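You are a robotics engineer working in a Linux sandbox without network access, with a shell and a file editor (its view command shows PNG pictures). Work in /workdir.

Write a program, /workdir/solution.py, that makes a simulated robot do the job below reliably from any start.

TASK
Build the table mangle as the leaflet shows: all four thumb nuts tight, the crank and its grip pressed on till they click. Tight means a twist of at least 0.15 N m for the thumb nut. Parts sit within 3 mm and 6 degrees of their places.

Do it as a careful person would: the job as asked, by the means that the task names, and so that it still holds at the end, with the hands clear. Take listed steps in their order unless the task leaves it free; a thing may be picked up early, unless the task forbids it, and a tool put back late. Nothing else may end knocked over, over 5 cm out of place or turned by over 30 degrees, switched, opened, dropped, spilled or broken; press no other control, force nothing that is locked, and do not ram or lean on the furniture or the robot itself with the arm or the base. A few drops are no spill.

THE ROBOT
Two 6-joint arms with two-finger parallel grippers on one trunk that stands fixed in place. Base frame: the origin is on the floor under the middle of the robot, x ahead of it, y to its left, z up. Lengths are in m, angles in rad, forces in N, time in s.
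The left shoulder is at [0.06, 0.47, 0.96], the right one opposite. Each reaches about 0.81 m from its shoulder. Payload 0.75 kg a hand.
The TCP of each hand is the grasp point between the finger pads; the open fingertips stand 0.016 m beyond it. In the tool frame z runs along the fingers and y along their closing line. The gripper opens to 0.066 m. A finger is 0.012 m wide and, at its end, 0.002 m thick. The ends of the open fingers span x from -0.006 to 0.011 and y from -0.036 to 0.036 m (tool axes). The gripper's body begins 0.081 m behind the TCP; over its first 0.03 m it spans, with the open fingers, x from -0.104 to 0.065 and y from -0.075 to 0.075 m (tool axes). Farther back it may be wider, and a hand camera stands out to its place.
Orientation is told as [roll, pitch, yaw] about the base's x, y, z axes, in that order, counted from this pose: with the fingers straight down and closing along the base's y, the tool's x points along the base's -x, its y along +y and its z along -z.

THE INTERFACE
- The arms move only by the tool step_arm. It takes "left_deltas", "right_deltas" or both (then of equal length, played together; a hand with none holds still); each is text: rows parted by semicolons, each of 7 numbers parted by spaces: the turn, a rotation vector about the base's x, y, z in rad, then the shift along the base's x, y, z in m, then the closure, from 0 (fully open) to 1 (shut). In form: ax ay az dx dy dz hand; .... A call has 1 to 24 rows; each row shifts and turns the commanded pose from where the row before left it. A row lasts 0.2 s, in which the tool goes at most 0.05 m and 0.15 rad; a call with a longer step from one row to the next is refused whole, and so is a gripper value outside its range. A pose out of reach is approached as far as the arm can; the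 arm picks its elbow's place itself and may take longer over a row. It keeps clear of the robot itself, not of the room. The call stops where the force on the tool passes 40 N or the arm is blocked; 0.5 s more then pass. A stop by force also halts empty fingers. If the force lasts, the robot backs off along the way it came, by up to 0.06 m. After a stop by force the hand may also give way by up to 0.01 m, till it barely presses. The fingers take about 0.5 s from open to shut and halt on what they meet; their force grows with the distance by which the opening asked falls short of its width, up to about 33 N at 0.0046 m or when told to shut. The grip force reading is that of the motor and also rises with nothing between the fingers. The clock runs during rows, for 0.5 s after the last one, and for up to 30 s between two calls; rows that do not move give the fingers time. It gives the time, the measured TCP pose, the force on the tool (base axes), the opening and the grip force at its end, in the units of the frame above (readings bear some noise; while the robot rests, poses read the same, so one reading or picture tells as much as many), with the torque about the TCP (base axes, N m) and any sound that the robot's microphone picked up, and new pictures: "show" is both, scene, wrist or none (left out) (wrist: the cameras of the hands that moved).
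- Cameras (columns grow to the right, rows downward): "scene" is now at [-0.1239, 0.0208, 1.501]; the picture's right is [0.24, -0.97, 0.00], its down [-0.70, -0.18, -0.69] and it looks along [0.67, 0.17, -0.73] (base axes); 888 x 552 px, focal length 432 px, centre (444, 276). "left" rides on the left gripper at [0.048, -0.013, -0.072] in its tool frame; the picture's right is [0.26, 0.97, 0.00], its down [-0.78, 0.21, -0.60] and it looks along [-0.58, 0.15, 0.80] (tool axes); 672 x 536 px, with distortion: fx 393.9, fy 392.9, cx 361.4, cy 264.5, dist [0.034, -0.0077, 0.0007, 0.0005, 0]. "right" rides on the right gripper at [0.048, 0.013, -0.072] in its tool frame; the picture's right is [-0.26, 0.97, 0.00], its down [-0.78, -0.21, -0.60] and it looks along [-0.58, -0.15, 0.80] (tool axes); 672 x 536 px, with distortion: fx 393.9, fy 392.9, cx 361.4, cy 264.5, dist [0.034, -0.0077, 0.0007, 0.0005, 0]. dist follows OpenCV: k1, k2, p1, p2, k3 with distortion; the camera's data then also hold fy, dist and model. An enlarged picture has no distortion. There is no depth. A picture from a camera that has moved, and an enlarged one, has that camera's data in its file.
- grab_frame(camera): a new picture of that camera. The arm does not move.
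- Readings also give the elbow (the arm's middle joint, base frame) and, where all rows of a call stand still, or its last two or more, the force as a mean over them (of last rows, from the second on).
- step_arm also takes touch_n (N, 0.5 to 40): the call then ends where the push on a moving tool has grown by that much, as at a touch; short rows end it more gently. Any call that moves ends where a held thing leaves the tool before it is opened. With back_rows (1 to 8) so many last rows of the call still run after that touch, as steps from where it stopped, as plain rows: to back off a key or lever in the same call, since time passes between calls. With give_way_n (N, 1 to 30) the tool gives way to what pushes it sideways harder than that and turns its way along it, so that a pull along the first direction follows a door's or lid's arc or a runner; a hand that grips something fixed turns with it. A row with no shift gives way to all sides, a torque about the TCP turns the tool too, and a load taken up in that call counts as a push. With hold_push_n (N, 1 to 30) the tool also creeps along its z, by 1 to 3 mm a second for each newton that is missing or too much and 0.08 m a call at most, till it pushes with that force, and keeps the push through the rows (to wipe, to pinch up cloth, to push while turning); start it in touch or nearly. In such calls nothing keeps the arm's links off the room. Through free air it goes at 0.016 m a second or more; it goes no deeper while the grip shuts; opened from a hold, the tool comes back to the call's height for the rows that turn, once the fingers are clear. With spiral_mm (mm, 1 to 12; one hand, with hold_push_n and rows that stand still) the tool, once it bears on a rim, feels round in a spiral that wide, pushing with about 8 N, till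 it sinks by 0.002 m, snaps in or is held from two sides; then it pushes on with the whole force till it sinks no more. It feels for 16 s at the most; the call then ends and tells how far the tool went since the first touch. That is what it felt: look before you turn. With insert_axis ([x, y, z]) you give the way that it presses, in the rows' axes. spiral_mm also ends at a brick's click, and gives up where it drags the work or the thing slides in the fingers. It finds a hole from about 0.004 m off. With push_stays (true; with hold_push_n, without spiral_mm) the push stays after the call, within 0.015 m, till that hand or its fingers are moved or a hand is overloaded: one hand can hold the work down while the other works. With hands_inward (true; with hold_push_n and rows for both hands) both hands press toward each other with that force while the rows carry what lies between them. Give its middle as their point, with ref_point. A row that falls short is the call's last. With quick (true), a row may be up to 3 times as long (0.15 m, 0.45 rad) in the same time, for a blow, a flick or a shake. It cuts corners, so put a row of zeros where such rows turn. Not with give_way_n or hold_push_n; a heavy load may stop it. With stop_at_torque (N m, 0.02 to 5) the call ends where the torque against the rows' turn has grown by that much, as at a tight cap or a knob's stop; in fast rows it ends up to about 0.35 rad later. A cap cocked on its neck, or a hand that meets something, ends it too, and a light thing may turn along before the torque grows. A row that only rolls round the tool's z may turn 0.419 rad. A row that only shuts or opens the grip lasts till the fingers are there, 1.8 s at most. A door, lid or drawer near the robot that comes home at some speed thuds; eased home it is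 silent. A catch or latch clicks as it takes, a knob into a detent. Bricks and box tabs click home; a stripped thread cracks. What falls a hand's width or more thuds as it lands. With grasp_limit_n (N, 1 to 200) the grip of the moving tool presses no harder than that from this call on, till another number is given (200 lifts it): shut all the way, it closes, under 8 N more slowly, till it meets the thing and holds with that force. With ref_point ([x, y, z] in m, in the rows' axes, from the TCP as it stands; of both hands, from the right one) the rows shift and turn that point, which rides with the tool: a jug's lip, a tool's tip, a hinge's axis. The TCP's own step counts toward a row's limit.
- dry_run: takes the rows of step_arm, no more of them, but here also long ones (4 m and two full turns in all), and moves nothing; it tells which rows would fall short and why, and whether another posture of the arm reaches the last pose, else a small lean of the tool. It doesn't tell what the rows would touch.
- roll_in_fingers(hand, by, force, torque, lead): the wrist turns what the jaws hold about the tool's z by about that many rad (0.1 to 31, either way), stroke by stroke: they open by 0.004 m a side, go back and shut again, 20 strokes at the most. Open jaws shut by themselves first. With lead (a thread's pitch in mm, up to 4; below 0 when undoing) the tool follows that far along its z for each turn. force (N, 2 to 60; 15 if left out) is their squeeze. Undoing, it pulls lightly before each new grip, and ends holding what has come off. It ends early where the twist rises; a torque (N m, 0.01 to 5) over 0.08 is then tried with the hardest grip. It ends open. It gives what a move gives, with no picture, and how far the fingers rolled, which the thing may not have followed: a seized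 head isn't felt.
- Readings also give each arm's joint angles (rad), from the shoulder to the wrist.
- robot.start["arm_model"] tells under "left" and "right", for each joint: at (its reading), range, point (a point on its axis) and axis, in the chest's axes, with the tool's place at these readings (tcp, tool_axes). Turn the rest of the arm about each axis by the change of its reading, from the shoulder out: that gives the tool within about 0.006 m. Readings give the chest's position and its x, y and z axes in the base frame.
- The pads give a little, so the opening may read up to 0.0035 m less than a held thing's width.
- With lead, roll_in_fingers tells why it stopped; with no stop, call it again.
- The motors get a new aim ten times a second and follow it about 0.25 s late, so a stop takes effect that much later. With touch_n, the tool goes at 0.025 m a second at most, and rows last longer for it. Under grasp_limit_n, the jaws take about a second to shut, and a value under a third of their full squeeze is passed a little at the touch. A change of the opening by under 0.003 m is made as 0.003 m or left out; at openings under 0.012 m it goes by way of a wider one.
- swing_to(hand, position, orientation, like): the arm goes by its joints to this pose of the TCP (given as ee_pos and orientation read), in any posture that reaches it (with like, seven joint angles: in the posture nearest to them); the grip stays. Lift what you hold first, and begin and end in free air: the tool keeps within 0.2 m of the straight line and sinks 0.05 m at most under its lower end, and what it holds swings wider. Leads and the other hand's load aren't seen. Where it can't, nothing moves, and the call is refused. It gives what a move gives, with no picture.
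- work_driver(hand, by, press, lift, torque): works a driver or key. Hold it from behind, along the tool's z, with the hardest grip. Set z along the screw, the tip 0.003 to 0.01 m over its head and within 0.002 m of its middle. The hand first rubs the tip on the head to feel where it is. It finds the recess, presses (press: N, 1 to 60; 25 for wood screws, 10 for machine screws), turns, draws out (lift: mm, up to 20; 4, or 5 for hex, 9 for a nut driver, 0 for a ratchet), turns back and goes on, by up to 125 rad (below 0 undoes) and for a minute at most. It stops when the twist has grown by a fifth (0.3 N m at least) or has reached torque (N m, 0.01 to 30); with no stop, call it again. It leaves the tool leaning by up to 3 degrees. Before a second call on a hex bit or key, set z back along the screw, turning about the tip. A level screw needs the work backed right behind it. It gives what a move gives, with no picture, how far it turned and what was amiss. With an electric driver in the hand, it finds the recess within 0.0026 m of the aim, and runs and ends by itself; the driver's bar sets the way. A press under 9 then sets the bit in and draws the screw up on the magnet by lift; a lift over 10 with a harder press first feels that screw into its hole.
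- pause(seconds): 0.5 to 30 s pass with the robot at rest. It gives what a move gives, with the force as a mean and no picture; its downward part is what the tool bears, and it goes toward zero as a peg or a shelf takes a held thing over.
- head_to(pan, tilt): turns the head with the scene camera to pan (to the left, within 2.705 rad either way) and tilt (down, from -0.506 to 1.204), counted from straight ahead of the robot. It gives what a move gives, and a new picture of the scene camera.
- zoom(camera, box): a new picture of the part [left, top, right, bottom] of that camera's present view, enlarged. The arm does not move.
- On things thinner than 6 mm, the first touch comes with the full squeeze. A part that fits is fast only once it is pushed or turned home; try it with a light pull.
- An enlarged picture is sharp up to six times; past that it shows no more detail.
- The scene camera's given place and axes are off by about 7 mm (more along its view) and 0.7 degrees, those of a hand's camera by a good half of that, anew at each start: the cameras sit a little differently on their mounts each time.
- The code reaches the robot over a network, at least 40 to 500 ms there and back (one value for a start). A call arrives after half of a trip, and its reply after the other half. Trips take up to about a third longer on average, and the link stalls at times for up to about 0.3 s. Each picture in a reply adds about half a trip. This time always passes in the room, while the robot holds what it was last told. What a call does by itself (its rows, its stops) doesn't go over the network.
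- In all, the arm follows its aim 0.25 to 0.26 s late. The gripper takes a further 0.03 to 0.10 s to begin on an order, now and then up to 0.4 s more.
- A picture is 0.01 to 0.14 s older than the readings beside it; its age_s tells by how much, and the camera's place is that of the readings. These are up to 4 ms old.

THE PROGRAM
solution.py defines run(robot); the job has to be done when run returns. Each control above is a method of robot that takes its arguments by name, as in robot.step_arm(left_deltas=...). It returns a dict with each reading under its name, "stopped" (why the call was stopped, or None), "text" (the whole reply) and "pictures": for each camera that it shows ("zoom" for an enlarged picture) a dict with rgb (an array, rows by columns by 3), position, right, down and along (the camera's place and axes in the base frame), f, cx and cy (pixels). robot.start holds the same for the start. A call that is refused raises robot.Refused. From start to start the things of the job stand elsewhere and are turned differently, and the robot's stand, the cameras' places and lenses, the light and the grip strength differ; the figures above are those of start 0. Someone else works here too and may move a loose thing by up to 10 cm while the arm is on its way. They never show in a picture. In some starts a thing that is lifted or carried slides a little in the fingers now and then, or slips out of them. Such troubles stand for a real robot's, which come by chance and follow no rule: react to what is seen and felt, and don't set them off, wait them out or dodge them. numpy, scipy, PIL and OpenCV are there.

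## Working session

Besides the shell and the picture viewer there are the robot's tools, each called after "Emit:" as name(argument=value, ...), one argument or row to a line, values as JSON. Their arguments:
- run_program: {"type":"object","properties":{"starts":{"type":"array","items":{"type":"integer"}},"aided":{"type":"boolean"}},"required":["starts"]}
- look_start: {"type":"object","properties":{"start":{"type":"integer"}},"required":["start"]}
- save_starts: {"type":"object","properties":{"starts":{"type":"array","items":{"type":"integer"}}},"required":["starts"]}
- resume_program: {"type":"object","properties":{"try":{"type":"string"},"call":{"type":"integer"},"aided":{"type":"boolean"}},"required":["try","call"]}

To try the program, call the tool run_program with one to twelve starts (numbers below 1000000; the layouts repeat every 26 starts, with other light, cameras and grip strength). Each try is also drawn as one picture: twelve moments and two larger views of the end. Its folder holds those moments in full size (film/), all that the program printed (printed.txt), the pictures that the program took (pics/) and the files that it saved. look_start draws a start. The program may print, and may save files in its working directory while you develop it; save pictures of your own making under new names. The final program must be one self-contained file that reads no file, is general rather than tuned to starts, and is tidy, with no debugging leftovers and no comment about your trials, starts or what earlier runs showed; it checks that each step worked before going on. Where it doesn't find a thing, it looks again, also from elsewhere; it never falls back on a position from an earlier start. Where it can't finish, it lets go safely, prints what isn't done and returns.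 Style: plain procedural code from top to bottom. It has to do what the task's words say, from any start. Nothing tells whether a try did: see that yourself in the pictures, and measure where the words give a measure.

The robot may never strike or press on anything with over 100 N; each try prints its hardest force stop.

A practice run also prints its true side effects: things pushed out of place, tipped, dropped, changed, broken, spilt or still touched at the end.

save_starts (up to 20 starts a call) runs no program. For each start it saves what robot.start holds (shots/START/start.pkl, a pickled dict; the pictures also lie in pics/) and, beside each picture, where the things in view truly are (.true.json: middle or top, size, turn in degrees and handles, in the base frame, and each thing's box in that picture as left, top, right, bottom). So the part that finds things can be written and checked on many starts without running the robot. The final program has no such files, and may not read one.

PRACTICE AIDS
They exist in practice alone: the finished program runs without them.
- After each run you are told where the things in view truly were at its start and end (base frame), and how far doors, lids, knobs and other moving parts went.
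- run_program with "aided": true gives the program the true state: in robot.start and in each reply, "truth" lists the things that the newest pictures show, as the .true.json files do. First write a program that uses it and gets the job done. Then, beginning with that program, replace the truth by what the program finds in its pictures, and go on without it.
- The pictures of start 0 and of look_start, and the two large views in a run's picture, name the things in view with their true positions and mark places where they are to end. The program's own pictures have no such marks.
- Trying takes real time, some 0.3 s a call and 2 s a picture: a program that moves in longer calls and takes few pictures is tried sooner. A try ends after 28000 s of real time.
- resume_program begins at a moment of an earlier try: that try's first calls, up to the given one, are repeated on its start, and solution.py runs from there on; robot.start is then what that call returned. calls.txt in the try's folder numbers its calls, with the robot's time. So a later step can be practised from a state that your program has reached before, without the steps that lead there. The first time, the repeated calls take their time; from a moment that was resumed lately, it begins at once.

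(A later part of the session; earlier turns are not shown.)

```bash
cd /workdir; ls; wc -l src/*.py; cat src/85_mount.py
```

```text
an1.py
an10.py
an11.py
an12.py
an2.py
an3.py
an4.py
an5.py
an6.py
an7.py
an8.py
an9.py
ba.pkl
ba.py
build.py
cal1.pkl
cal1.py
chk.py
dev.py
dv.py
e1.py
e2.py
e3.py
e4.py
e5.py
ed.py
g1.py
g2.py
g3.py
lay.py
lay2.py
lg.py
lk.py
log.txt
mkck.py
mkscenes.py
models_par.py
mont.py
mv.py
obs6.pkl
ov.py
ov1.py
ov2.py
pics
reg.pkl
runs
scenes.pkl
shots
solution.py
src
src_bak1
src_bak2
st.py
start0
t1.py
t2.py
t3.py
t9.py
tri.py
w1.py
w10.py
w11.py
w12.py
w13.py
w14.py
w15.py
w16.py
w17.py
w18.py
w19.py
w2.py
w20.py
w21.py
w22.py
w23.py
w24.py
w25.py
w26.py
w27.py
w28.py
w29.py
w3.py
w30.py
w31.py
w32.py
w33.py
w34.py
w35.py
w36.py
w37.py
w38.py
w39.py
w4.py
w40.py
w41.py
w42.py
w43.py
w44.py
w45.py
w46.py
w47.py
w48.py
w49.py
w5.py
w50.py
w51.py
w52.py
w53.py
w54.py
w55.py
w56.py
w57.py
w58.py
w59.py
w6.py
w60.py
w61.py
w62.py
w63.py
w64.py
w7.py
w8.py
w9.py
w9p.py
x1.py
x2.py
x3.py
x4.py
   212 src/10_math.py
    94 src/20_models.py
    81 src/25_parts.py
   298 src/30_vision.py
   207 src/40_find.py
   289 src/50_arm.py
   152 src/55_look.py
   272 src/60_plan.py
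   166 src/70_survey.py
   161 src/80_handle.py
   117 src/83_nuts.py
   162 src/84_crank.py
   303 src/85_mount.py
    24 src/99_run.py
   117 src/devtail.py
    93 src/exp.py
    35 src/explib.py
    33 src/kin0.py
  2816 total


# ---------------------------------------------------------------- the leaflet's steps

# The part, the side (and the stud) it goes to, and the parts that guide it.
STEPS = (
    [("drip pan", 0, [("base", 0)])]
    + [("frame", side, [("base", 0)]) for side in BOTH]
    + [("lower bearing", side, [("frame", side)]) for side in BOTH]
    + [(name, 0, [("frame", -1), ("frame", 1)]) for name in ("drive roller", "top roller")]
    + [("upper bearing", side, [("frame", side)]) for side in BOTH]
    + [("buffer", side, [("frame", side), ("upper bearing", side)]) for side in BOTH]
    + [("top bar", 0, [("frame", -1), ("frame", 1)])]
    + [("thumb nut", (side, stud), [("frame", side), ("top bar", 0)]) for stud in (1, -1) for side in BOTH]
    + [("crank", 0, [("drive roller", 0)]), ("grip", 0, [("crank", 0)])])

# In mm: how high a part sits on the frames, how far over its seat it enters its guides, where it is
# lined up anew on the way in, and how far over its seat it may be let go, the hand having no room lower down.
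HEIGHTS = {"lower bearing": 36, "drive roller": 59.9, "top roller": 99.9, "upper bearing": 101.1, "buffer": 123.9, "top bar": 143}
DEPTHS = {"drip pan": 20, "frame": 20, "lower bearing": 107, "drive roller": 91, "top roller": 51, "upper bearing": 42, "buffer": 19,
          "top bar": 15, "thumb nut": 7.2, "crank": 18, "grip": 24.3}
HALTS = {"drip pan": [8], "drive roller": [24], "buffer": [11.5]}
SHORTS = {"lower bearing": (36, 44, 54, 0), "upper bearing": (0, 9, 13, 18), "thumb nut": (5.5,), "drip pan": (3,), "top roller": (3,)}
# These have play in their seats, so they are lined up once more just before they are let go.
CENTRED = ("drip pan", "top roller")
PINCH_FORCES = (4, 8, 12)


def seat_of(cell, step):
    """Where a step's part belongs, going by the parts that guide it, and the way out of that seat."""
    name, place, guides = step
    poses = [cell["mounted"][guide]["pose"] for guide in guides]
    if name in ("drip pan", "frame"):
        return poses[0] @ spot(0, 95 * place, 16.2), Z
    if name == "thumb nut":
        return poses[0] @ spot(24 * place[1], 0, 150.8), poses[0][:3, 2]
    if name == "crank":
        return crank_seat(cell), -poses[0][:3, 1]
    if name == "grip":
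        return pose(carry(poses[0], PIN * MM), turn_between(Y, poses[0][:3, 1])), -poses[0][:3, 1]
    if place:
        return poses[0] @ spot(0, 0, HEIGHTS[name]), poses[0][:3, 2]
    right, left = (carry(T, 145 * MM * Z) for T in poses)
    return pose((right + left) / 2 * [1, 1, 0] + (16.2 + HEIGHTS[name]) * MM * Z, turn_between(Y, unit((left - right) * [1, 1, 0]))), Z


def goals_of(cell, step):
    """The poses in which a step's part may be let go. The crank may go on at a swing, but only held by its hub."""
    name, depth = step[0], DEPTHS[step[0]]
    seat, way = seat_of(cell, step)
    turns = KINDS[name]["same"] + ([turn(np.pi * Z) @ R for R in KINDS[name]["same"]] if name == "top roller" else [])
    turns = [(R, 0) for R in turns] + [(turn(side * swing * DEG * Y), 1 + swing / 120) for side in BOTH for swing in range(15, 140, 15) if name == "crank"]
    return [{"pose": pose(way * short * MM) @ seat @ pose(R=R), "way": way, "travel": (depth - short + 25) * MM, "cost": cost + 0.04 * short,
             "short": short * MM, "turn": pose(R=R), "width": 20 * MM * (name == "crank")} for R, cost in turns for short in SHORTS.get(name, [0])]


def height_over(cell, step, part):
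    seat, way = seat_of(cell, step)
    return (part["pose"][:3, 3] - seat[:3, 3]) @ way


def aim_for(cell, hand, step, goal, height):
    """The tool's pose that puts the held part so high over its seat."""
    seat, way = seat_of(cell, step)
    return pose(way * height + goal.get("dither", 0)) @ seat @ goal["turn"] @ inverse(hand["grasp"])


def guides_of(cell, step):
    return [cell["mounted"][guide] for guide in step[2]]


def loosen(guides, factor=1.0):
    """Takes it that mounted parts may have moved within their play."""
    for guide in guides:
        guide["cov"] = play_of(guide) * factor ** 2


def line_up(cell, hand, step, goal, height, tolerance, attempts):
    """Brings the held part in line with its seat, so high over it. False if the part is lost."""
    lever = np.clip(hand["held"]["shape"]["radius"], 0.03, 0.1)
    for attempt in range(attempts):
        target, mouth, way = aim_for(cell, hand, step, goal, height), hand["grasp"][:3, 3], seat_of(cell, step)[1]
        if norm(misfit(hand, target, mouth, lever, way)[1]) < tolerance + attempt * 0.12 * MM + 0.004 * lever:
            break
        settle(cell, hand, target, 0.8 * tolerance + 0.003 * lever, mouth, lever, way)
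        if not still_held(cell, hand, guides_of(cell, step)):
            return False
    return True


def offer(cell, hand, step, goal):
    """Brings the held part to just outside its seat's mouth. False if the part is lost."""
    for gap, tolerance in ((12, 4), (3, 0.6)):
        height = (DEPTHS[step[0]] + gap) * MM
        glide(cell, hand, aim_for(cell, hand, step, goal, height), 6 * MM)
        if not still_held(cell, hand, guides_of(cell, step)) or not line_up(cell, hand, step, goal, height, tolerance * MM, 6):
            return False
    return True


def off_line(cell, step, part):
    """How far the part's mouth lies to the side of the way into its seat."""
    seat, way = seat_of(cell, step)
    return norm(np.cross(part["pose"][:3, 3] - seat[:3, 3], way))


def rub(cell, hand, step, goal, height, radius):
    """Circles the held part round its aim while it bears lightly on a rim, so that it finds the mouth."""
    way, T = seat_of(cell, step)[1], aim_for(cell, hand, step, goal, height)
    shifts = [turn(way * 4 * np.pi * share) @ unit(np.cross(way, X)) * radius * min(1, 3 * share, 8 - 8 * share) for share in np.linspace(0, 1, 21)]
    trace(cell, hand, [pose(shift) @ T for shift in shifts], contact=True)


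def slide_to(cell, hand, step, goal, height):
    """Slides the held part in to a height. Where it catches, it is circled, or eased off and tried a little to one side."""
    part, way = hand["held"], seat_of(cell, step)[1]
    pace = 2.5 * MM if height > (DEPTHS[step[0]] - 8) * MM or step[0] in PUSH_FITS else 5 * MM
    for attempt in range(4):
        now = height_over(cell, step, part)
        if attempt % 2:
            rub(cell, hand, step, goal, now - 2.5 * MM, (1 + 0.5 * attempt) * MM)
        elif attempt:
            goal["tries"] = goal.get("tries", 0) + 1
            goal["dither"] = turn(way * 2.4 * goal["tries"]) @ unit(np.cross(way, X)) * min(0.4 * goal["tries"], 1.2) * MM
            glide(cell, hand, pose(way * 3 * MM) @ tool(hand), 2.5 * MM, contact=True)
            if not still_held(cell, hand, guides_of(cell, step)) or not line_up(cell, hand, step, goal, now + 2.5 * MM, 0.6 * MM, 3):
                return False
        glide(cell, hand, aim_for(cell, hand, step, goal, max(height, now - 10 * MM) - attempt * MM if attempt else height), pace, contact=True)
        if attempt and height_over(cell, step, part) < now - 6 * MM and now - 10 * MM > height:
            glide(cell, hand, aim_for(cell, hand, step, goal, height), pace, contact=True)
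        relax(cell, hand)
        if step[0] == "grip":
            loosen(guides_of(cell, step), 1.5)
        if not still_held(cell, hand, guides_of(cell, step)):
            return False
        in_line = off_line(cell, step, part) < (1.3 if step[0] == "thumb nut" else 4.5) * MM
        if height_over(cell, step, part) < height + 4 * MM and in_line or "snap" in cell["sounds"]:
            return True
    return False


def slide_in(cell, hand, step, goal):
    """Slides the held part from its seat's mouth to where it is to be let go. False if it catches."""
    name, halts = step[0], [halt * MM for halt in HALTS.get(step[0], [])]
    entry, end = (DEPTHS[name] - 10, MM) if name in PUSH_FITS else (DEPTHS[name] - 7, goal["short"] - 1.5 * MM * (name not in CENTRED))
    for height in [h for h in [entry * MM] + halts if h > end] + [end]:
        if not slide_to(cell, hand, step, goal, height):
            return bool(hand["held"]) and name in PUSH_FITS + ("buffer",) and height_over(cell, step, hand["held"]) < (6 if name == "buffer" else 9) * MM
        if height in halts and not line_up(cell, hand, step, goal, height, 0.9 * MM, 2):
            return False
    if name == "thumb nut":
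        orbit(cell, hand, hand["held"], 0.7, MM)
    if name in PUSH_FITS:
        press(cell, hand, seat_of(cell, step)[1], hand["grasp"][:3, 3], PINCH_FORCES)
    return name not in CENTRED or line_up(cell, hand, step, goal, end, 0.45 * MM, 6)


def insert(cell, hand, step, goal):
    """Takes the held part to its seat and into it. False if it is lost or doesn't go in."""
    part, guides, depth = hand["held"], guides_of(cell, step), DEPTHS[step[0]]
    cell["sounds"] = ""
    loosen(guides)
    q = reachable(hand, aim_for(cell, hand, step, goal, (depth + 25) * MM))
    if q is None or not travel(cell, hand, q) or not still_held(cell, hand, guides):
        return False
    for _ in range(2):
        if not offer(cell, hand, step, goal):
            return False
        if slide_in(cell, hand, step, goal):
            return True
        if hand["held"]:
            glide(cell, hand, pose(seat_of(cell, step)[1] * ((depth + 12) * MM - height_over(cell, step, part))) @ tool(hand), 5 * MM)
        loosen(guides, 2.0 if step[0] == "grip" else 1.0)
        if not hand["held"] or not still_held(cell, hand, guides):
            return False
    return False


def misplacement(cell, step, part):
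    """The shift and the angle between a part and its seat. A buffer may stand a little high till the bar presses it down."""
    seat, name = seat_of(cell, step)[0], step[0]
    seat = seat @ pose(R=turn(swing_of(part) * Y)) if name == "crank" else seat
    turns = [np.eye(3)] + [turn(np.pi * Z)] * (name == "top roller")
    shift = middle_of(part) - carry(seat, part["shape"]["middle"])
    shift[2] -= np.clip(shift[2], 0, 4 * MM) * (name == "buffer")
    return shift, min(turn_apart(name, part["pose"][:3, :3], seat[:3, :3] @ R) for R in turns)


def seated(cell, step, part):
    """Whether a part that was let go sits well enough to go on. Pan and top roller have play, and are to lie in its middle."""
    (shift, angle), name = misplacement(cell, step, part), step[0]
    part["checks"] = part.get("checks", 0) + 1
    if name == "thumb nut":
        return norm(shift[:2]) < 2.5 * MM and shift[2] < 9 * MM and angle < 10 * DEG
    if name in CENTRED and part["checks"] < 5 and (norm(shift[:2]) > 2.3 * MM if name == "drip pan" else abs(shift[1]) > 1.4 * MM):
        return False
    return name in PUSH_FITS or (norm(shift) < 2.5 * MM and angle < 5 * DEG if part["checks"] < 3 else norm(shift) < 4.5 * MM and angle < 8 * DEG)


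def find_in_seat(cell, hand, step, part):
    """Finds where on its way into the seat a part that was let go has stopped. False if the pictures don't show it there."""
    if part["name"] == "crank":
        find_swing(cell, part)
        return part["score"] > 0.25
    view, way = look(cell, hand, [part]), seat_of(cell, step)[1]
    if view and part["score"] < 0.5:
        others = without(cell["things"], part) + bodies(hand, T=tool(hand))[:2]
        fits = [search(view, [dict(part, pose=pose(way * height * MM) @ part["pose"])], others) for height in np.arange(4, DEPTHS[step[0]] + 4, 4)]
        best = max(fits, key=lambda fit: fit["score"])
        if best["score"] > max(0.45, part["score"] + 0.15):
            part.update(pose=best["things"][0]["pose"], score=best["score"])
    if part["name"] in LONG_PARTS or view is None or part["score"] < 0.35:
        inspect(cell, [part])
    return part["score"] > 0.25


def fit_part(cell, hand, step, goal):
    """Puts the held part into its seat, lets go and checks how it sits."""
    part, name = hand["held"], step[0]
    if not insert(cell, hand, step, goal):
        return False
    let_go(cell, hand, opening_for(hand, tool(hand), hand["pinch"], obstacles_for(cell, hand))[0])
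    seat, way = seat_of(cell, step)
    if name in CENTRED:
        part.update(pose=pose(misplacement(cell, step, part)[0] * [1, 1, 0]) @ seat, cov=spread((1.2, 1.5, 1), 0.8))
    elif name == "crank":
        part.update(swung(dict(part, pose=seat), swing_of(part)))
    else:
        part.update(pose=pose(way * 6 * MM * (name == "thumb nut")) @ seat, cov=spread(0.8, 0.8) + np.pad(np.outer(way, way), (0, 3)) * (2 * MM) ** 2)
    part["mounted"] = name in PUSH_FITS
    withdraw(cell, hand)
    found = find_in_seat(cell, hand, step, part)
    if name in PUSH_FITS:
        part["clicked"] = press_home(cell, part, 3 if found else 1)
    if name == "crank":
        find_swing(cell, part)
    if not found and not part.get("clicked"):
        forget(cell, part)
        return False
    part["mounted"] = seated(cell, step, part)
    if part["mounted"] and name == "thumb nut" and not screw_on(cell, part) and not screw_on(cell, part):
        part["mounted"] = height_over(cell, step, part) < 4.8 * MM
    if part["mounted"]:
        part["cov"] = play_of(part)
        cell["mounted"][step[:2]] = part
    part["astray"] = not part["mounted"]
    return part["mounted"]


def is_doubtful(part):
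    """Whether a loose part needs a closer look: it leans, showed poorly, or has eluded the fingers again and again."""
    misses = len(part.get("failed", []))
    if misses >= part.get("patience", 2):
        part.update(patience=misses + 2, studied=False, rating=0.0)
    return not part.get("studied") and not part.get("astray") and (part["leaning"] or part["rating"] < (0.4 if part["shape"]["radius"] < 0.05 else 0.3))


def do_step(cell, step):
    """Fetches a step's part and mounts it, trying again where something goes amiss."""
    name, setbacks = step[0], 0
    if name == "grip":
        hang_crank(cell, 10 * DEG)
    for _ in range(30):
        holder = next((hand for hand in cell["hands"].values() if hand["held"]), None)
        if not loose_parts(cell, name):
            search_bench(cell, name)
        parts = [holder["held"]] if holder else [part for part in loose_parts(cell, name) if part.get("astray")] or loose_parts(cell, name)
        routes = [(route, part) for part in parts for route in [plan(cell, part, goals_of(cell, step))] if route]
        route, part = min(routes, key=lambda option: option[0]["cost"] + option[1]["leaning"], default=(None, None))
        doubtful = [] if holder else [part for part in ([part] if route else parts) if is_doubtful(part)]
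        if doubtful:
            study(cell, doubtful[0])
        elif route and not holder:
            pick(cell, part, route)
        elif route and "turn" not in route["stop"]:
            put_down(cell, holder, route["stop"]["pose"])
        elif route and fit_part(cell, holder, step, route["stop"]):
            return True
        else:
            setbacks += 1
            if setbacks > 5:
                break
            if holder and holder["held"] and (not route or setbacks == 3):
                set_aside(cell, holder)
            elif not route and parts:
                study(cell, parts[setbacks % len(parts)])
    return False


def finish(cell):
    """Hangs the crank, goes back to nuts that didn't get tight and looks the mangle over. Gives what is amiss."""
    crank, parts = cell["mounted"]["crank", 0], [cell["mounted"][step[:2]] for step in STEPS[:-1]]
    forget(cell, cell["mounted"]["grip", 0])
    crank["shape"] = SHAPES["crank with grip"]
    find_swing(cell, crank)
    amiss = ["the crank doesn't hang down"] * (not hang_crank(cell, 3 * DEG))
    amiss += ["the %s didn't click" % name for name in PUSH_FITS if not cell["mounted"][name, 0]["clicked"]]
    amiss += ["a thumb nut isn't tight" for nut in parts if not nut.get("tight", True) and not screw_on(cell, nut)]
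    inspect(cell, parts)
    for step, part in zip(STEPS, parts):
        shift, angle = misplacement(cell, step, part)
        amiss += ["the %s seems to sit off its place" % step[0]] * bool(norm(shift) > 3 * MM or angle > 6 * DEG)
    return amiss
```

```bash
cd /workdir; cat src/55_look.py
```

```text
# ---------------------------------------------------------------- looking

# A hand's camera sees too little of these, so the head looks at them too.
LONG_PARTS = ("drip pan", "drive roller", "top roller", "top bar")
PUSH_FITS = ("crank", "grip")
BASE_DRIFT = spread((0.06, 0.06, 0.002), (0.002, 0.002, 0.02))


def screens_of(cell, but=None):
    """What can stand in the way of a camera or a hand, apart from the parts and their holders."""
    arms = [dict(body, rides=False) for hand in cell["hands"].values() if hand is not but for body in bodies(hand)]
    return [thing_at("table", np.eye(4)), thing_at("leaflet", np.eye(4)), thing_at("platform", pose(cell["chest"] - cell["origin"]))] + arms


def fixed(things):
    return [{key: value for key, value in thing.items() if key != "cov"} for thing in things]


def among(thing, things):
    return any(thing is other for other in things)


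def without(things, *these):
    return [thing for thing in things if not among(thing, these)]


def widened(item, factor):
    return dict(item, cov=item["cov"] * factor ** 2)


def fixed_fingers(hand):
    return [dict(body, rides=False) for body in bodies(hand, T=tool(hand))[:2]]


def hand_view(cell, hand):
    reply = take_readings(cell, cell["robot"].grab_frame(camera=hand["side"]))
    return dict(view_of(reply["pictures"][hand["side"]]), pose=tool(hand) @ hand["mount"], rides=True)


def scene_view(cell, points, margin=12):
    """An enlarged picture from the head of the space around the points."""
    pixels = project(cell["scene"], points)[0]
    middle, half = (pixels.max(0) + pixels.min(0)) / 2, (pixels.max(0) - pixels.min(0)) / 2 + margin
    size = np.array(cell["scene"]["size"])
    half = size * np.clip((half / size).max(), 1 / 12, 0.5)
    middle = np.clip(middle, half, size - half)
    reply = take_readings(cell, cell["robot"].zoom(camera="scene", box=[int(round(v)) for v in (*(middle - half), *(middle + half))]))
    view = view_of(reply["pictures"]["zoom"])
    return dict(view, pose=cell["scene"]["fix"] @ view["told"])


def calibrate_mount(cell, hand):
    """Finds from the fingers' outlines how the camera truly sits on the hand. Edges within the dark fingers are hidden for the search."""
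    view = dict(hand_view(cell, hand), pose=hand["mount"])
    fingers = [dict(body, rides=False) for body in bodies(hand, T=np.eye(4))[:2]]
    rig, light = {"pivot": hand["mount"][:3, 3], "cov": spread(4.5, 0.4)}, view["rgb"].max(2, keepdims=True)
    outlines = dict(view, rgb=np.maximum(light, np.uint8(0.55 * np.median(light[silhouette(view, fingers) == 0]))).repeat(3, 2), smooth={})
    for seen in (view, outlines):
        fit = match([view], fingers, (), rig, (4, 4), search(seen, fingers, (), rig, count=6)["steps"])
        if fit["score"] > hand["mount score"]:
            hand.update({"mount": fit["views"][0]["pose"], "mount score": fit["score"]})


def slip_of(hand, shift, angle):
    """The covariance of the held part's step when it slides (mm) and pivots (degrees) between the pads."""
    R = tool(hand)[:3, :3]
    lever = np.eye(6)
    lever[:3, 3:] = np.cross(np.eye(3), middle_of(hand["held"]) - carry(tool(hand), TIP)).T
    lever = lever @ block_diag(R, R)
    return lever @ spread(shift * np.array([1, 0.06, 1]), angle * np.array([0.15, 1, 0.15])) @ lever.T


def evidence(fit):
    """How many more edge points of a fit found an edge than would by chance."""
    return fit["counts"].sum() * (fit["score"] - 0.25)


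def find_held(view, hand, others):
    """The fit of the held part, searched for more widely where it shows less well than it did."""
    part = hand["held"]
    fit, prior = search(view, [part], others), part
    if fit["score"] < max(0.5, part["best"] - 0.07):
        slipped = dict(part, cov=part["cov"] + slip_of(hand, 8, 8))
        wide = max(scatter(view, [slipped], others), key=merit)
        if wide["score"] > fit["score"] + 0.08 and evidence(wide) > evidence(fit) + 8:
            fit, prior = wide, slipped
    part["best"] = max(fit["score"], part["best"] - 0.02)
    return fit, prior


def checked_merit(fit, screens):
    """A fit's merit, less what it gets wrong of the wood's border."""
    shown, due, zone = wood_of(fit["views"][0], fit["things"] + [ridden(thing, fit["lift"]) for thing in screens])
    return merit(fit) - 0.1 * cv2.erode((zone & (shown != due)).astype(np.uint8), np.ones((3, 3), np.uint8)).sum() / (fit["counts"].sum() + 100)


def find_hand(view, hand, marks, screens):
    """The fit of the bench in a hand's picture. Parallel edges can mislead, so a wider search may overrule it."""
    rig = rig_of(hand)
    fit = search(view, marks, screens, rig)
    rivals = scatter(view, marks, screens, dict(rig, cov=rig["cov"] + 4 * WANDER), 6)
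    least = max(map(merit, [fit] + rivals)) - 0.07
    value, rival = max(((checked_merit(rival, screens), rival) for rival in [fit] + rivals if merit(rival) > least), key=lambda pair: pair[0])
    if value > checked_merit(fit, screens) + max(0.055, 12 / (rival["counts"].sum() + 1)):
        fit = rival
        hand["cov"][12:, 12:] += 4 * WANDER
    for factor in (2, 4):
        if fit["score"] < 0.36:
            wide = search(view, marks, screens, widened(rig, factor), count=6)
            if wide["score"] > fit["score"] + max(0.06, 18 / (wide["counts"].sum() + 1)):
                fit = wide
                hand["cov"][12:, 12:] += rig["cov"] * factor ** 2
    return fit


def look(cell, hand, focus=()):
    """Takes a picture and learns from it where the hand, what it holds and the things near it are.

    The things in focus are searched for one by one. Each thing's "score" and "count" then tell how
    well and how much of it the picture showed. Gives the view, or None if the bench wasn't recognised.
    """
    view, held = hand_view(cell, hand), hand["held"]
    screens = screens_of(cell, hand) + [dict(body, margin=0.6 * MM) for body in bodies(hand, T=tool(hand))[:2]]
    things = [thing for thing in cell["things"] if thing is held or among(thing, focus) or in_view(view, thing)]
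    priors, steps, in_hand = list(things), np.zeros((len(things) + 1, 6)), []
    for k, thing in enumerate(things):
        if thing is held:
            fit, priors[k] = find_held(view, hand, screens + without(things, held))
            steps[k + 1], in_hand = fit["steps"][1], fixed(fit["things"])
    fit = find_hand(view, hand, fixed(without(things, held)), screens + in_hand)
    if fit["score"] < 0.2 and fit["counts"].sum() > 120:
        return None
    steps[0], aligned = fit["steps"][0], dict(fit["views"][0], rides=False)
    for k, thing in enumerate(things):
        if among(thing, focus):
            others = [ridden(t, fit["lift"]) for t in screens + in_hand] + without(things, held, thing)
            steps[k + 1] = search(aligned, [thing], others)["steps"][1]
    watched = [t for t in things if t["name"] in LONG_PARTS and (t is held or among(t, focus) and not t.get("mounted"))
               or t["name"] in PUSH_FITS and (t is held and focus or t.get("mounted") and among(t, focus))][:1]
    views = [view] + [dict(scene_view(cell, carry(t["pose"], t["shape"]["corners"])), screens=bodies(hand, T=tool(hand))[2:]) for t in watched]
    fit = match(views, priors, screens, rig_of(hand), (12, 7, 4) if watched else (7, 4), steps)
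    learn_error(hand, fit["steps"][0], fit["covs"][0])
    for k, thing in enumerate(things):
        thing.update(score=fit["scores"][k], count=fit["counts"][k])
        if "cov" in thing and thing["count"] >= 15 and thing["score"] > 0.28:
            drift = BASE_DRIFT if thing["name"] == "base" else spread(0.15, 0.2 * min(1, 0.03 / thing["shape"]["radius"]))
            thing.update(pose=fit["things"][k]["pose"], cov=fit["covs"][k + 1] + drift)
            if thing is held:
                hand["grasp"] = inverse(tool(hand)) @ thing["pose"]
    return dict(fit["views"][0], rides=False)
```

```bash
cd /workdir; cat src/83_nuts.py; cat src/50_arm.py; cat ed.py
```

```text
# ---------------------------------------------------------------- turning the thumb nuts

PITCH = 1.0 * MM
NUT_WIDTH = 21.6 * MM
NUT_OPENING = 29.5 * MM
NUT_SEAT = 167.3 * MM
NUT_POINT = np.array([2.8, 0, 16]) * MM
ORBIT = 0.3
ROLL_FRICTION = 0.05
TIGHT = 0.18


def around_nut(nut, R):
    """The tool's pose, turned by R, that has the nut between the fingertips. Leaning, they reach higher and farther."""
    return pose(carry(nut["pose"], (13.5 + 6 * R[2, 2]) * MM * Z) + 2.5 * MM * R[:, 2] * [1, 1, 0] - R @ NUT_POINT, R)


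def orbit(cell, hand, nut, angle, sink=0.0):
    """Swings the tool clockwise round a nut's axis."""
    centre = middle_of(nut)
    return glide(cell, hand, pose(-sink * Z) @ about(centre, -angle * nut["pose"][:3, 2]) @ tool(hand), 6 * MM, centre, contact=True)


def turning_stance(cell, nut):
    """The hand that turns a nut, and its orientation: as upright as its reach allows."""
    obstacles, options = without(cell["things"], nut) + screens_of(cell)[:3], []
    for hand in cell["hands"].values():
        outward = unit((middle_of(nut) - hand["shoulder"]) * [1, 1, 0])
        for lean in np.arange(0, 64, 3) * DEG:
            for yaw in np.arange(-60, 61, 15) * DEG:
                R = turn(yaw * Z) @ turn(np.cross(outward, Z) * lean) @ turn_between(X, outward) @ FINGERS_DOWN
                poses = np.array([around_nut(nut, turn(angle * Z) @ R) for angle in (-ORBIT, 0, ORBIT)])
                options.append((posture_cost(hand, poses, 0).max() + 16 * lean + 0.3 * abs(yaw), hand, R, poses))
    for room in (2 * MM, LEAST_ROOM):
        for cost, hand, R, poses in sorted(options, key=lambda option: option[0]):
            if cost < NEVER and all(room_at(hand, T, NUT_OPENING, obstacles) > room for T in poses):
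                return hand, R
    return None, None


def swing_room(cell, hand, nut, R):
    """How far the wrist may roll each way with the fingertips staying on the nut's rim."""
    obstacles = without(obstacles_for(cell, hand), nut)
    for swing in np.arange(0.8, 0.25, -0.05):
        poses = [around_nut(nut, R) @ pose(R=turn(share * swing * Z)) for share in (-1, -0.5, 0.5, 1)]
        if all(abs(T[2, 1]) < 0.22 and room_at(hand, T, NUT_OPENING, obstacles) > 1.5 * MM for T in poses):
            return swing
    return 0.25


def watch_nut(cell, hand, nut):
    """How high the nut stands over its seat, or None if the pictures don't show it on its stud."""
    for _ in range(2):
        nut["cov"] = spread((0.7, 0.7, 1.5), 1.5)
        if look(cell, hand, [nut]) and nut["score"] > 0.3:
            return nut["pose"][2, 3] - NUT_SEAT
    return None


def spin(cell, hand, nut, R, drop, follows):
    """Spins a nut down its thread by about so much, in quick strokes of the wrist with a light grip, of which it follows a share."""
    loose, light = closure_for(NUT_OPENING), closure_for(NUT_WIDTH - 3 * MM)
    swing = swing_room(cell, hand, nut, R)
    strokes = 2 if swing > 0.41 else 3
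    rolls, closures = zip(*([(-swing, loose), (-swing, light), (swing, light), (swing, light), (swing, loose)] * strokes + [(0, loose)]))
    gain = follows * strokes * 2 * swing * -R[2, 2] / (2 * np.pi) * PITCH
    for _ in range(int(drop / gain + 0.8)):
        settle(cell, hand, around_nut(nut, R), 1.8 * MM, NUT_POINT, 0.01, 0.5 * Z)
        send(cell, hand, [hand["aim"] + [0, 0, 0, 0, 0, hand["sign"] * roll] for roll in rolls], closures, quick=True)
        nut["pose"] = pose(-0.9 * min(gain, max(nut["pose"][2, 3] - NUT_SEAT, 0)) * Z) @ nut["pose"]


def wrench(cell, hand, nut, R, least):
    """One stroke round the nut's own axis with the hardest grip, of at least so many steps. Gives the twist that it took."""
    start, twist = around_nut(nut, turn(ORBIT * Z) @ R) @ pose(-0.8 * MM * X), 0.0
    glide(cell, hand, start, 10 * MM, middle_of(nut))
    settle(cell, hand, start, 1.4 * MM, NUT_POINT, 0.01, 0.5 * Z)
    set_fingers(cell, hand, 0.0)
    for count in range(4):
        if hand["width"] > NUT_WIDTH - 2.5 * MM and (count < least or twist < TIGHT):
            orbit(cell, hand, nut, ORBIT / 2)
            twist = max(twist, (-hand["wrench"][3:] @ hand["read"][:3, 2] - ROLL_FRICTION) / -R[2, 2])
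    let_go(cell, hand, NUT_OPENING)
    return twist


def tighten(cell, hand, nut, R):
    """Wrenches a nut that spins no farther. A leaning hand feels the twist poorly, so it gives more strokes."""
    twists = [wrench(cell, hand, nut, R, 4) for _ in range(1 + int(6 * (1 + R[2, 2])))]
    while max(twists) > TIGHT / 2 and len(twists) < 5 and sum(twist > TIGHT for twist in twists) < 2:
        twists.append(wrench(cell, hand, nut, R, 1))
    glide(cell, hand, around_nut(nut, R), 10 * MM, middle_of(nut))
    return sum(twist > TIGHT for twist in twists) >= 2


def screw_on(cell, nut):
    """Spins a nut that stands on its stud down till it stops, then tightens it. False if that doesn't work."""
    hand, R = turning_stance(cell, nut)
    nut["cov"] = spread((0.7, 0.7, 1.2), 1.5)
    if hand is None or not reach_for(cell, hand, nut, inverse(nut["pose"]) @ around_nut(nut, R), NUT_WIDTH):
        return False
    set_fingers(cell, hand, NUT_OPENING)
    height, follows, stalls, tight = nut["pose"][2, 3] - NUT_SEAT, 0.9, 0, False
    while not tight and stalls < 5 and height is not None:
        drop = np.clip(height, 0.9 * MM, 2 * MM)
        spin(cell, hand, nut, R, drop, follows)
        before, height = height, watch_nut(cell, hand, nut)
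        if height is not None and height > 2 * MM:
            follows = np.clip(follows * (0.3 + 0.7 * (before - height) / drop), 0.3, 1)
        if height is not None and before - height < 0.35 * drop:
            stalls += 1
            tight = height < (2 + 0.4 * stalls) * MM and tighten(cell, hand, nut, R)
    withdraw(cell, hand)
    nut["tight"] = tight
    return tight


# ---------------------------------------------------------------- the arms
# All poses are in the bench's frame: the base frame, shifted to the middle of the mangle's base.

UPPER_ARM, ARM_BEND, FOREARM, HAND = 0.30585, 0.19595, 0.3, 0.2
JOINT_RANGE = np.array([[-3.0, 3.0], [-1.78, 1.2], [0.25, 3.05], [-2.9, 2.9], [0.12, 2.15], [-2.9, 2.9]])
JOINT_FRICTION = np.array([1.8, 21.5, 5.5, 2, 3.5, 2]) * 1e-3
JOINT_STIFFNESS = np.array([160, 200, 200, 65, 125, 15.0])
JOINT_NOISE = np.array([1.0, 2.2, 2.2, 1.2, 1.5, 1.2]) * 1e-3
FINGERS_DOWN = np.diag([-1.0, 1.0, -1.0])
OPENING = 0.066
TIP = np.array([3.4, 0, 16]) * MM

# The readings are off by a part that is fixed in the bench's frame, a part that is fixed in the
# tool's frame, and a part that wanders as the arm moves. Pictures keep an estimate of all three.
WANDER = spread(3, 0.7)
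FIRST_ERROR = block_diag(spread(11, 2), spread(2.5, 2.7), WANDER)


def new_hand(side, start):
    chest = np.array(start["chest position"])
    hand = {"side": side, "sign": -1 if side == "left" else 1, "shoulder": chest + start["arm_model"][side]["point"][1],
            "error": np.zeros(18), "cov": FIRST_ERROR.copy(), "friction": JOINT_FRICTION.copy(), "way": np.zeros(6),
            "closure": 1 - min(start[side + "_grip_width"] / OPENING, 1), "held": None, "width": start[side + "_grip_width"], "mount score": 0.45}
    hand["q"] = np.array(start[side + "_joint angles"])[[0, 1, 3, 4, 5, 6]]
    hand["aim"], hand["read"] = hand["q"].copy(), told_pose(start, side)
    hand["mount"] = inverse(hand["read"]) @ view_of(start["pictures"][side])["told"]
    return hand


def told_pose(reply, side):
    roll, pitch, yaw = reply[side + "_orientation"]
    return pose(reply[side + "_ee_pos"], turn(yaw * Z) @ turn(pitch * Y) @ turn(roll * X) @ FINGERS_DOWN)


def links(hand, q):
    """The poses of the upper arm, the forearm and the tool, and how each joint moves the tool."""
    s = hand["sign"]
    waist = turn(s * q[0] * Z)
    upper, bent = waist @ turn((q[1] + ARM_BEND) * Y), waist @ turn((q[1] + q[2]) * Y)
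    elbow = hand["shoulder"] + upper[:, 2] * UPPER_ARM
    wrist, rolled = elbow + bent[:, 2] * FOREARM, bent @ turn(s * q[3] * Z)
    R = rolled @ turn(q[4] * Y) @ turn(s * q[5] * Z)
    tcp = wrist + R[:, 2] * HAND
    axes = np.array([s * Z, waist[:, 1], waist[:, 1], s * bent[:, 2], rolled[:, 1], s * R[:, 2]])
    levers = tcp - np.array([hand["shoulder"], hand["shoulder"], elbow, wrist, wrist, wrist])
    return pose(hand["shoulder"], upper), pose(wrist, rolled), pose(tcp, R), np.vstack([np.cross(axes, levers).T, axes.T])


def truly(hand, read):
    """Where the tool truly is when it reads so."""
    fixed, own, wander = hand["error"].reshape(3, 6)
    R = read[:3, :3]
    return pose(read[:3, 3] + fixed[:3] + wander[:3] + R @ own[:3], turn(fixed[3:] + wander[3:]) @ R @ turn(own[3:]))


def tool(hand):
    return truly(hand, hand["read"])


def joints_for(hand, T):
    """The joint angles that truly put the tool at the poses T, and how much of the reach is left."""
    fixed, own, wander = hand["error"].reshape(3, 6)
    R = turn(-fixed[3:] - wander[3:]) @ T[..., :3, :3] @ turn(-own[3:])
    return joints_reading(hand, T[..., :3, 3] - fixed[:3] - wander[:3] - R @ own[:3], R)


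def joints_reading(hand, point, R):
    """The joint angles at which the tool reads so, and how much of the reach is left."""
    wrist = point - HAND * R[..., 2] - hand["shoulder"]
    distance, heading = np.linalg.norm(wrist, axis=-1), np.arctan2(wrist[..., 1], wrist[..., 0])
    bend = np.arccos(np.clip((distance ** 2 - UPPER_ARM ** 2 - FOREARM ** 2) / (2 * UPPER_ARM * FOREARM), -1, 1))
    lean = np.arccos(wrist[..., 2] / distance) - np.arctan2(FOREARM * np.sin(bend), UPPER_ARM + FOREARM * np.cos(bend))
    ch, sh, cp, sp = np.cos(heading), np.sin(heading), np.cos(lean + bend), np.sin(lean + bend)
    M = np.stack([np.stack(row, axis=-1) for row in ((cp * ch, cp * sh, -sp), (-sh, ch, 0 * ch), (sp * ch, sp * sh, cp))], axis=-2) @ R
    s = hand["sign"]
    q = np.stack([s * heading, lean - ARM_BEND, bend + ARM_BEND, s * np.arctan2(M[..., 1, 2], M[..., 0, 2]),
                  np.arccos(np.clip(M[..., 2, 2], -1, 1)), s * np.arctan2(M[..., 2, 1], -M[..., 2, 0])], axis=-1)
    return q, UPPER_ARM + FOREARM - distance


def reachable(hand, T):
    """The joint angles for one pose, or None."""
    q, left = joints_for(hand, T)
    return q if left > MM and np.all((q > JOINT_RANGE[:, 0]) & (q < JOINT_RANGE[:, 1])) else None


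def error_map(hand):
    R = hand["read"][:3, :3]
    return np.hstack([np.eye(6), block_diag(R, R), np.eye(6)])


def rig_of(hand):
    return {"pivot": tool(hand)[:3, 3], "cov": error_map(hand) @ hand["cov"] @ error_map(hand).T}


def learn_error(hand, step, cov):
    """Takes in that a picture found the tool this step from where it was thought to be."""
    before, H = rig_of(hand)["cov"], error_map(hand)
    gain = hand["cov"] @ H.T @ np.linalg.inv(before)
    wanted = nudge(step, tool(hand)[:3, 3]) @ tool(hand)
    for _ in range(2):
        hand["error"] += gain @ step_of(wanted @ inverse(tool(hand)), tool(hand)[:3, 3])
    hand["cov"] -= gain @ (before - cov) @ gain.T
    hand["cov"][12:, 12:] += spread(0.25, 0.08)
    carry_along(hand)


def carry_along(hand):
    thing = hand["held"]
    if thing:
        T = tool(hand) @ hand["grasp"]
        R = block_diag(*[T[:3, :3] @ thing["pose"][:3, :3].T] * 2)
        thing.update(pose=T, cov=R @ thing["cov"] @ R.T)


def take_readings(cell, reply):
    """Notes the sounds and the arms' readings. The joint angles are rounded; the tool's position refines them."""
    cell["sounds"] += str(reply.get("heard", ""))
    for side, hand in cell["hands"].items():
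        if side + "_ee_pos" in reply:
            q = np.array(reply[side + "_joint angles"])[[0, 1, 3, 4, 5, 6]]
            _, _, read, J = links(hand, q)
            finer = np.array(reply[side + "_ee_pos"]) - cell["origin"] - read[:3, 3]
            q = q + J[:3].T @ np.linalg.solve(J[:3] @ J[:3].T + 0.12 * np.eye(3), finer)
            read = links(hand, q)[2]
            kept = np.exp(-norm((q - hand["q"]) * [1, 1, 1, 0.5, 0.5, 0.3]) / 1.2)
            fade = np.r_[np.ones(12), np.full(6, kept)]
            hand["error"] *= fade
            hand["cov"] = hand["cov"] * np.outer(fade, fade)
            hand["cov"][12:, 12:] += (1 - kept ** 2) * WANDER
            hand.update(q=q, read=read, width=reply[side + "_grip_width"], wrench=np.r_[reply[side + "_contact_force"], reply[side + "_wrist_torque"]])
            carry_along(hand)
    return reply


def bodies(hand, q=None, width=None, T=None):
    """The arm's parts as things, the fingers first."""
    q, width = hand["q"] if q is None else q, hand["width"] if width is None else width
    upper, forearm, read, _ = links(hand, q)
    T = truly(hand, read) if T is None else T
    fix = T @ inverse(read)
    return [thing_at("left finger", T @ pose(Y * width / 2), rides=True), thing_at("right finger", T @ pose(-Y * width / 2), rides=True),
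            thing_at("palm", T, rides=True), thing_at("wrist", T, rides=True),
            thing_at("forearm", fix @ forearm, rides=True), thing_at("upper arm", upper)]


def sag_of(hand, q):
    """How far the joints come to rest beyond their command, by the arm's own weight."""
    return np.array([0, 0.053 * norm((links(hand, q)[1][:3, 3] - hand["shoulder"])[:2]), 0.005, 0, 0, 0])


def steps_between(hand, a, b, pace):
    """The turns and shifts of the command that take the arm from one posture to another, each short enough for a row."""
    for count in range(1 + int(np.abs(b - a).sum() / 0.4 / pace), 400):
        poses = [links(hand, q - sag_of(hand, q))[2] for q in np.linspace(a, b, count + 1)]
        steps = [np.r_[turn_vector(B[:3, :3] @ A[:3, :3].T), B[:3, 3] - A[:3, 3]] for A, B in zip(poses, poses[1:])]
        if all(norm(step[:3]) < 0.14 * pace and norm(step[3:]) < 0.044 * pace for step in steps):
            break
    return steps


def send(cell, hand, aims, closures=None, **options):
    """Plays one row for each aim (joint angles), or several rows where the step is too long for one."""
    rows = []
    for aim, closure in zip(aims, closures or [hand["closure"]] * len(aims)):
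        rows += [" ".join("%.7f" % v for v in (*step, closure)) for step in steps_between(hand, hand["aim"], aim, 3.1 if options.get("quick") else 1.0)]
        hand["aim"], hand["closure"] = aim.copy(), closure
    return play(cell, hand, rows, **options)


def play(cell, hand, rows, **options):
    """Plays rows in as few calls as it takes. A stop sets the command on the tool, so it is then raised by the sag again."""
    calls = -(-len(rows) // 24)
    for k in range(calls):
        part = rows[k * len(rows) // calls:(k + 1) * len(rows) // calls]
        reply = take_readings(cell, cell["robot"].step_arm(**{hand["side"] + "_deltas": "; ".join(part)}, **options))
        if reply["stopped"]:
            hand["aim"] = hand["q"] + sag_of(hand, hand["q"])
            break
    return reply


def friction_of(hand, q):
    """How far each joint trails its aim. The shoulder's friction grows with the load on it."""
    upper, forearm, _, _ = links(hand, q)
    load = 1.15 if hand["held"] and hand["held"]["shape"]["radius"] > 0.07 else 1.0
    return hand["friction"] * np.r_[1, load * (0.25 + 1.5 * norm((forearm - upper)[:2, 3])), 1, 1, 1, 1]


def follow(cell, hand, path, contact=False, again=2):
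    """Takes the joints along a path, one row for each of its points, leading each by its friction.

    In free air, a move that ends far off its mark is made up for.
    """
    start, aims, way = hand["q"], [], np.zeros(6)
    for before, q in zip([start] + list(path), path):
        way = np.where(np.abs(q - before) > 2e-5, np.sign(q - before), way)
        aims.append(q + way * friction_of(hand, q))
    reply = send(cell, hand, aims + [aims[-1]] * 2 + [path[-1]])
    if reply["stopped"]:
        relax(cell, hand)
    elif not contact:
        short = (path[-1] - hand["q"]) * way
        stuck = (np.abs(hand["q"] - start) < 1e-3) & (short > 1e-3)
        if np.abs(path[-1] - start).max() < 0.25:
            reversed_ = way * hand["way"] < 0
            hand["friction"] = np.clip(hand["friction"] + 0.08 * reversed_ * np.clip(short, -0.012, 0.012), 0.6 * JOINT_FRICTION, 1.8 * JOINT_FRICTION)
        hand["aim"] = np.where(way != 0, hand["q"] - way * stuck * 0.15 * hand["friction"], hand["aim"])
        hand["way"] = np.where(way != 0, way, hand["way"])
        if again and norm(links(hand, path[-1])[2][:3, 3] - hand["read"][:3, 3]) > 14 * MM:
            return follow(cell, hand, np.linspace(hand["q"], path[-1], 4)[1:], again=again - 1)
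    return reply


def relax(cell, hand):
    """Takes back what the aim lies beyond the tool."""
    return send(cell, hand, [hand["q"].copy()])


def trace(cell, hand, poses, **options):
    """Moves the tool through the poses, as far as it reaches."""
    offset, path = hand["q"] - joints_for(hand, tool(hand))[0], []
    for T in poses:
        q = reachable(hand, T)
        if q is None:
            break
        path.append(q + offset)
    return follow(cell, hand, path, **options) if path else None


def glide(cell, hand, goal, pace=8 * MM, pivot=None, **options):
    """Moves the tool to a goal so that the pivot, by default the tool's own point, goes along a straight line."""
    T = tool(hand)
    pivot = T[:3, 3] if pivot is None else pivot
    step = step_of(goal @ inverse(T), pivot)
    count = 1 + int(max(norm(step[:3]), norm(step[3:]) * 0.1) / pace)
    return trace(cell, hand, [nudge(step * k / count, pivot) @ T for k in range(1, count + 1)], **options)


def misfit(hand, goal, point, lever, loose):
    """The weights and the weighted step from the tool to a goal. Along loose a miss matters less."""
    T = tool(hand)
    arm = carry(T, point) - T[:3, 3]
    weights = block_diag(np.eye(3) - 0.7 * np.outer(loose, loose), np.diag(np.ones(3) * lever))
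    weights[:3, 3:] = weights[:3, :3] @ np.cross(np.eye(3), arm).T
    return weights, weights @ step_of(goal @ inverse(T), T[:3, 3])


def correct(cell, hand, goal, point=TIP, lever=0.03, loose=Z):
    """One small move toward a goal, by just those joints whose moving gains more than it scatters."""
    weights, miss = misfit(hand, goal, point, lever, loose)
    J, best = weights @ links(hand, hand["q"])[3], (miss @ miss, None)
    for chosen in range(1, 64):
        moving = np.array([chosen >> k & 1 for k in range(6)], bool)
        change = np.zeros(6)
        change[moving] = np.linalg.solve(J[:, moving].T @ J[:, moving] + 2e-4 * np.eye(moving.sum()), J[:, moving].T @ miss)
        cost = np.sum((miss - J @ change) ** 2) + np.sum((J * JOINT_NOISE)[:, moving] ** 2) * 0.6 + 2e-4 * change @ change
        if cost < best[0]:
            best = (cost, change)
    if best[1] is not None:
        hand["aim"] = np.where(best[1] != 0, hand["aim"], hand["q"])
        follow(cell, hand, [hand["q"] + best[1]])
    return best[1] is not None


def settle(cell, hand, goal, tolerance, point=TIP, lever=0.03, loose=Z):
    """Corrects till the readings put the tool within the tolerance of a goal."""
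    for _ in range(5):
        if norm(misfit(hand, goal, point, lever, loose)[1]) < tolerance or not correct(cell, hand, goal, point, lever, loose):
            break
    return norm(misfit(hand, goal, point, lever, loose)[1])


def push(cell, hand, force, point):
    """Aims so far beyond where the tool is that the soft joints put a force on a point. False if the call was stopped."""
    torque = links(hand, hand["q"])[3].T @ np.r_[force, np.cross(point - tool(hand)[:3, 3], force)]
    aim = hand["q"] + torque / JOINT_STIFFNESS + 0.7 * np.clip(torque / JOINT_STIFFNESS / 0.01, -1, 1) * friction_of(hand, hand["q"])
    return not send(cell, hand, [(hand["aim"] + aim) / 2, aim, aim, aim])["stopped"]


def closure_for(width):
    return float(np.clip(1 - width / OPENING, 0, 1))


def set_fingers(cell, hand, width):
    hand["closure"] = closure_for(width)
    return play(cell, hand, ["0 0 0 0 0 0 %.4f" % hand["closure"]])
def edit(p,*pairs):
    p='/workdir/src/'+p; s=open(p).read()
    for a,b in pairs:
        assert s.count(a)==1,(p,a[:70],s.count(a)); s=s.replace(a,b)
    open(p,'w').write(s)
def between(p,a,b,new):
    p='/workdir/src/'+p; s=open(p).read(); i=s.index(a); j=s.index(b,i+1) if b else len(s)
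    open(p,'w').write(s[:i]+new+s[j:])
```

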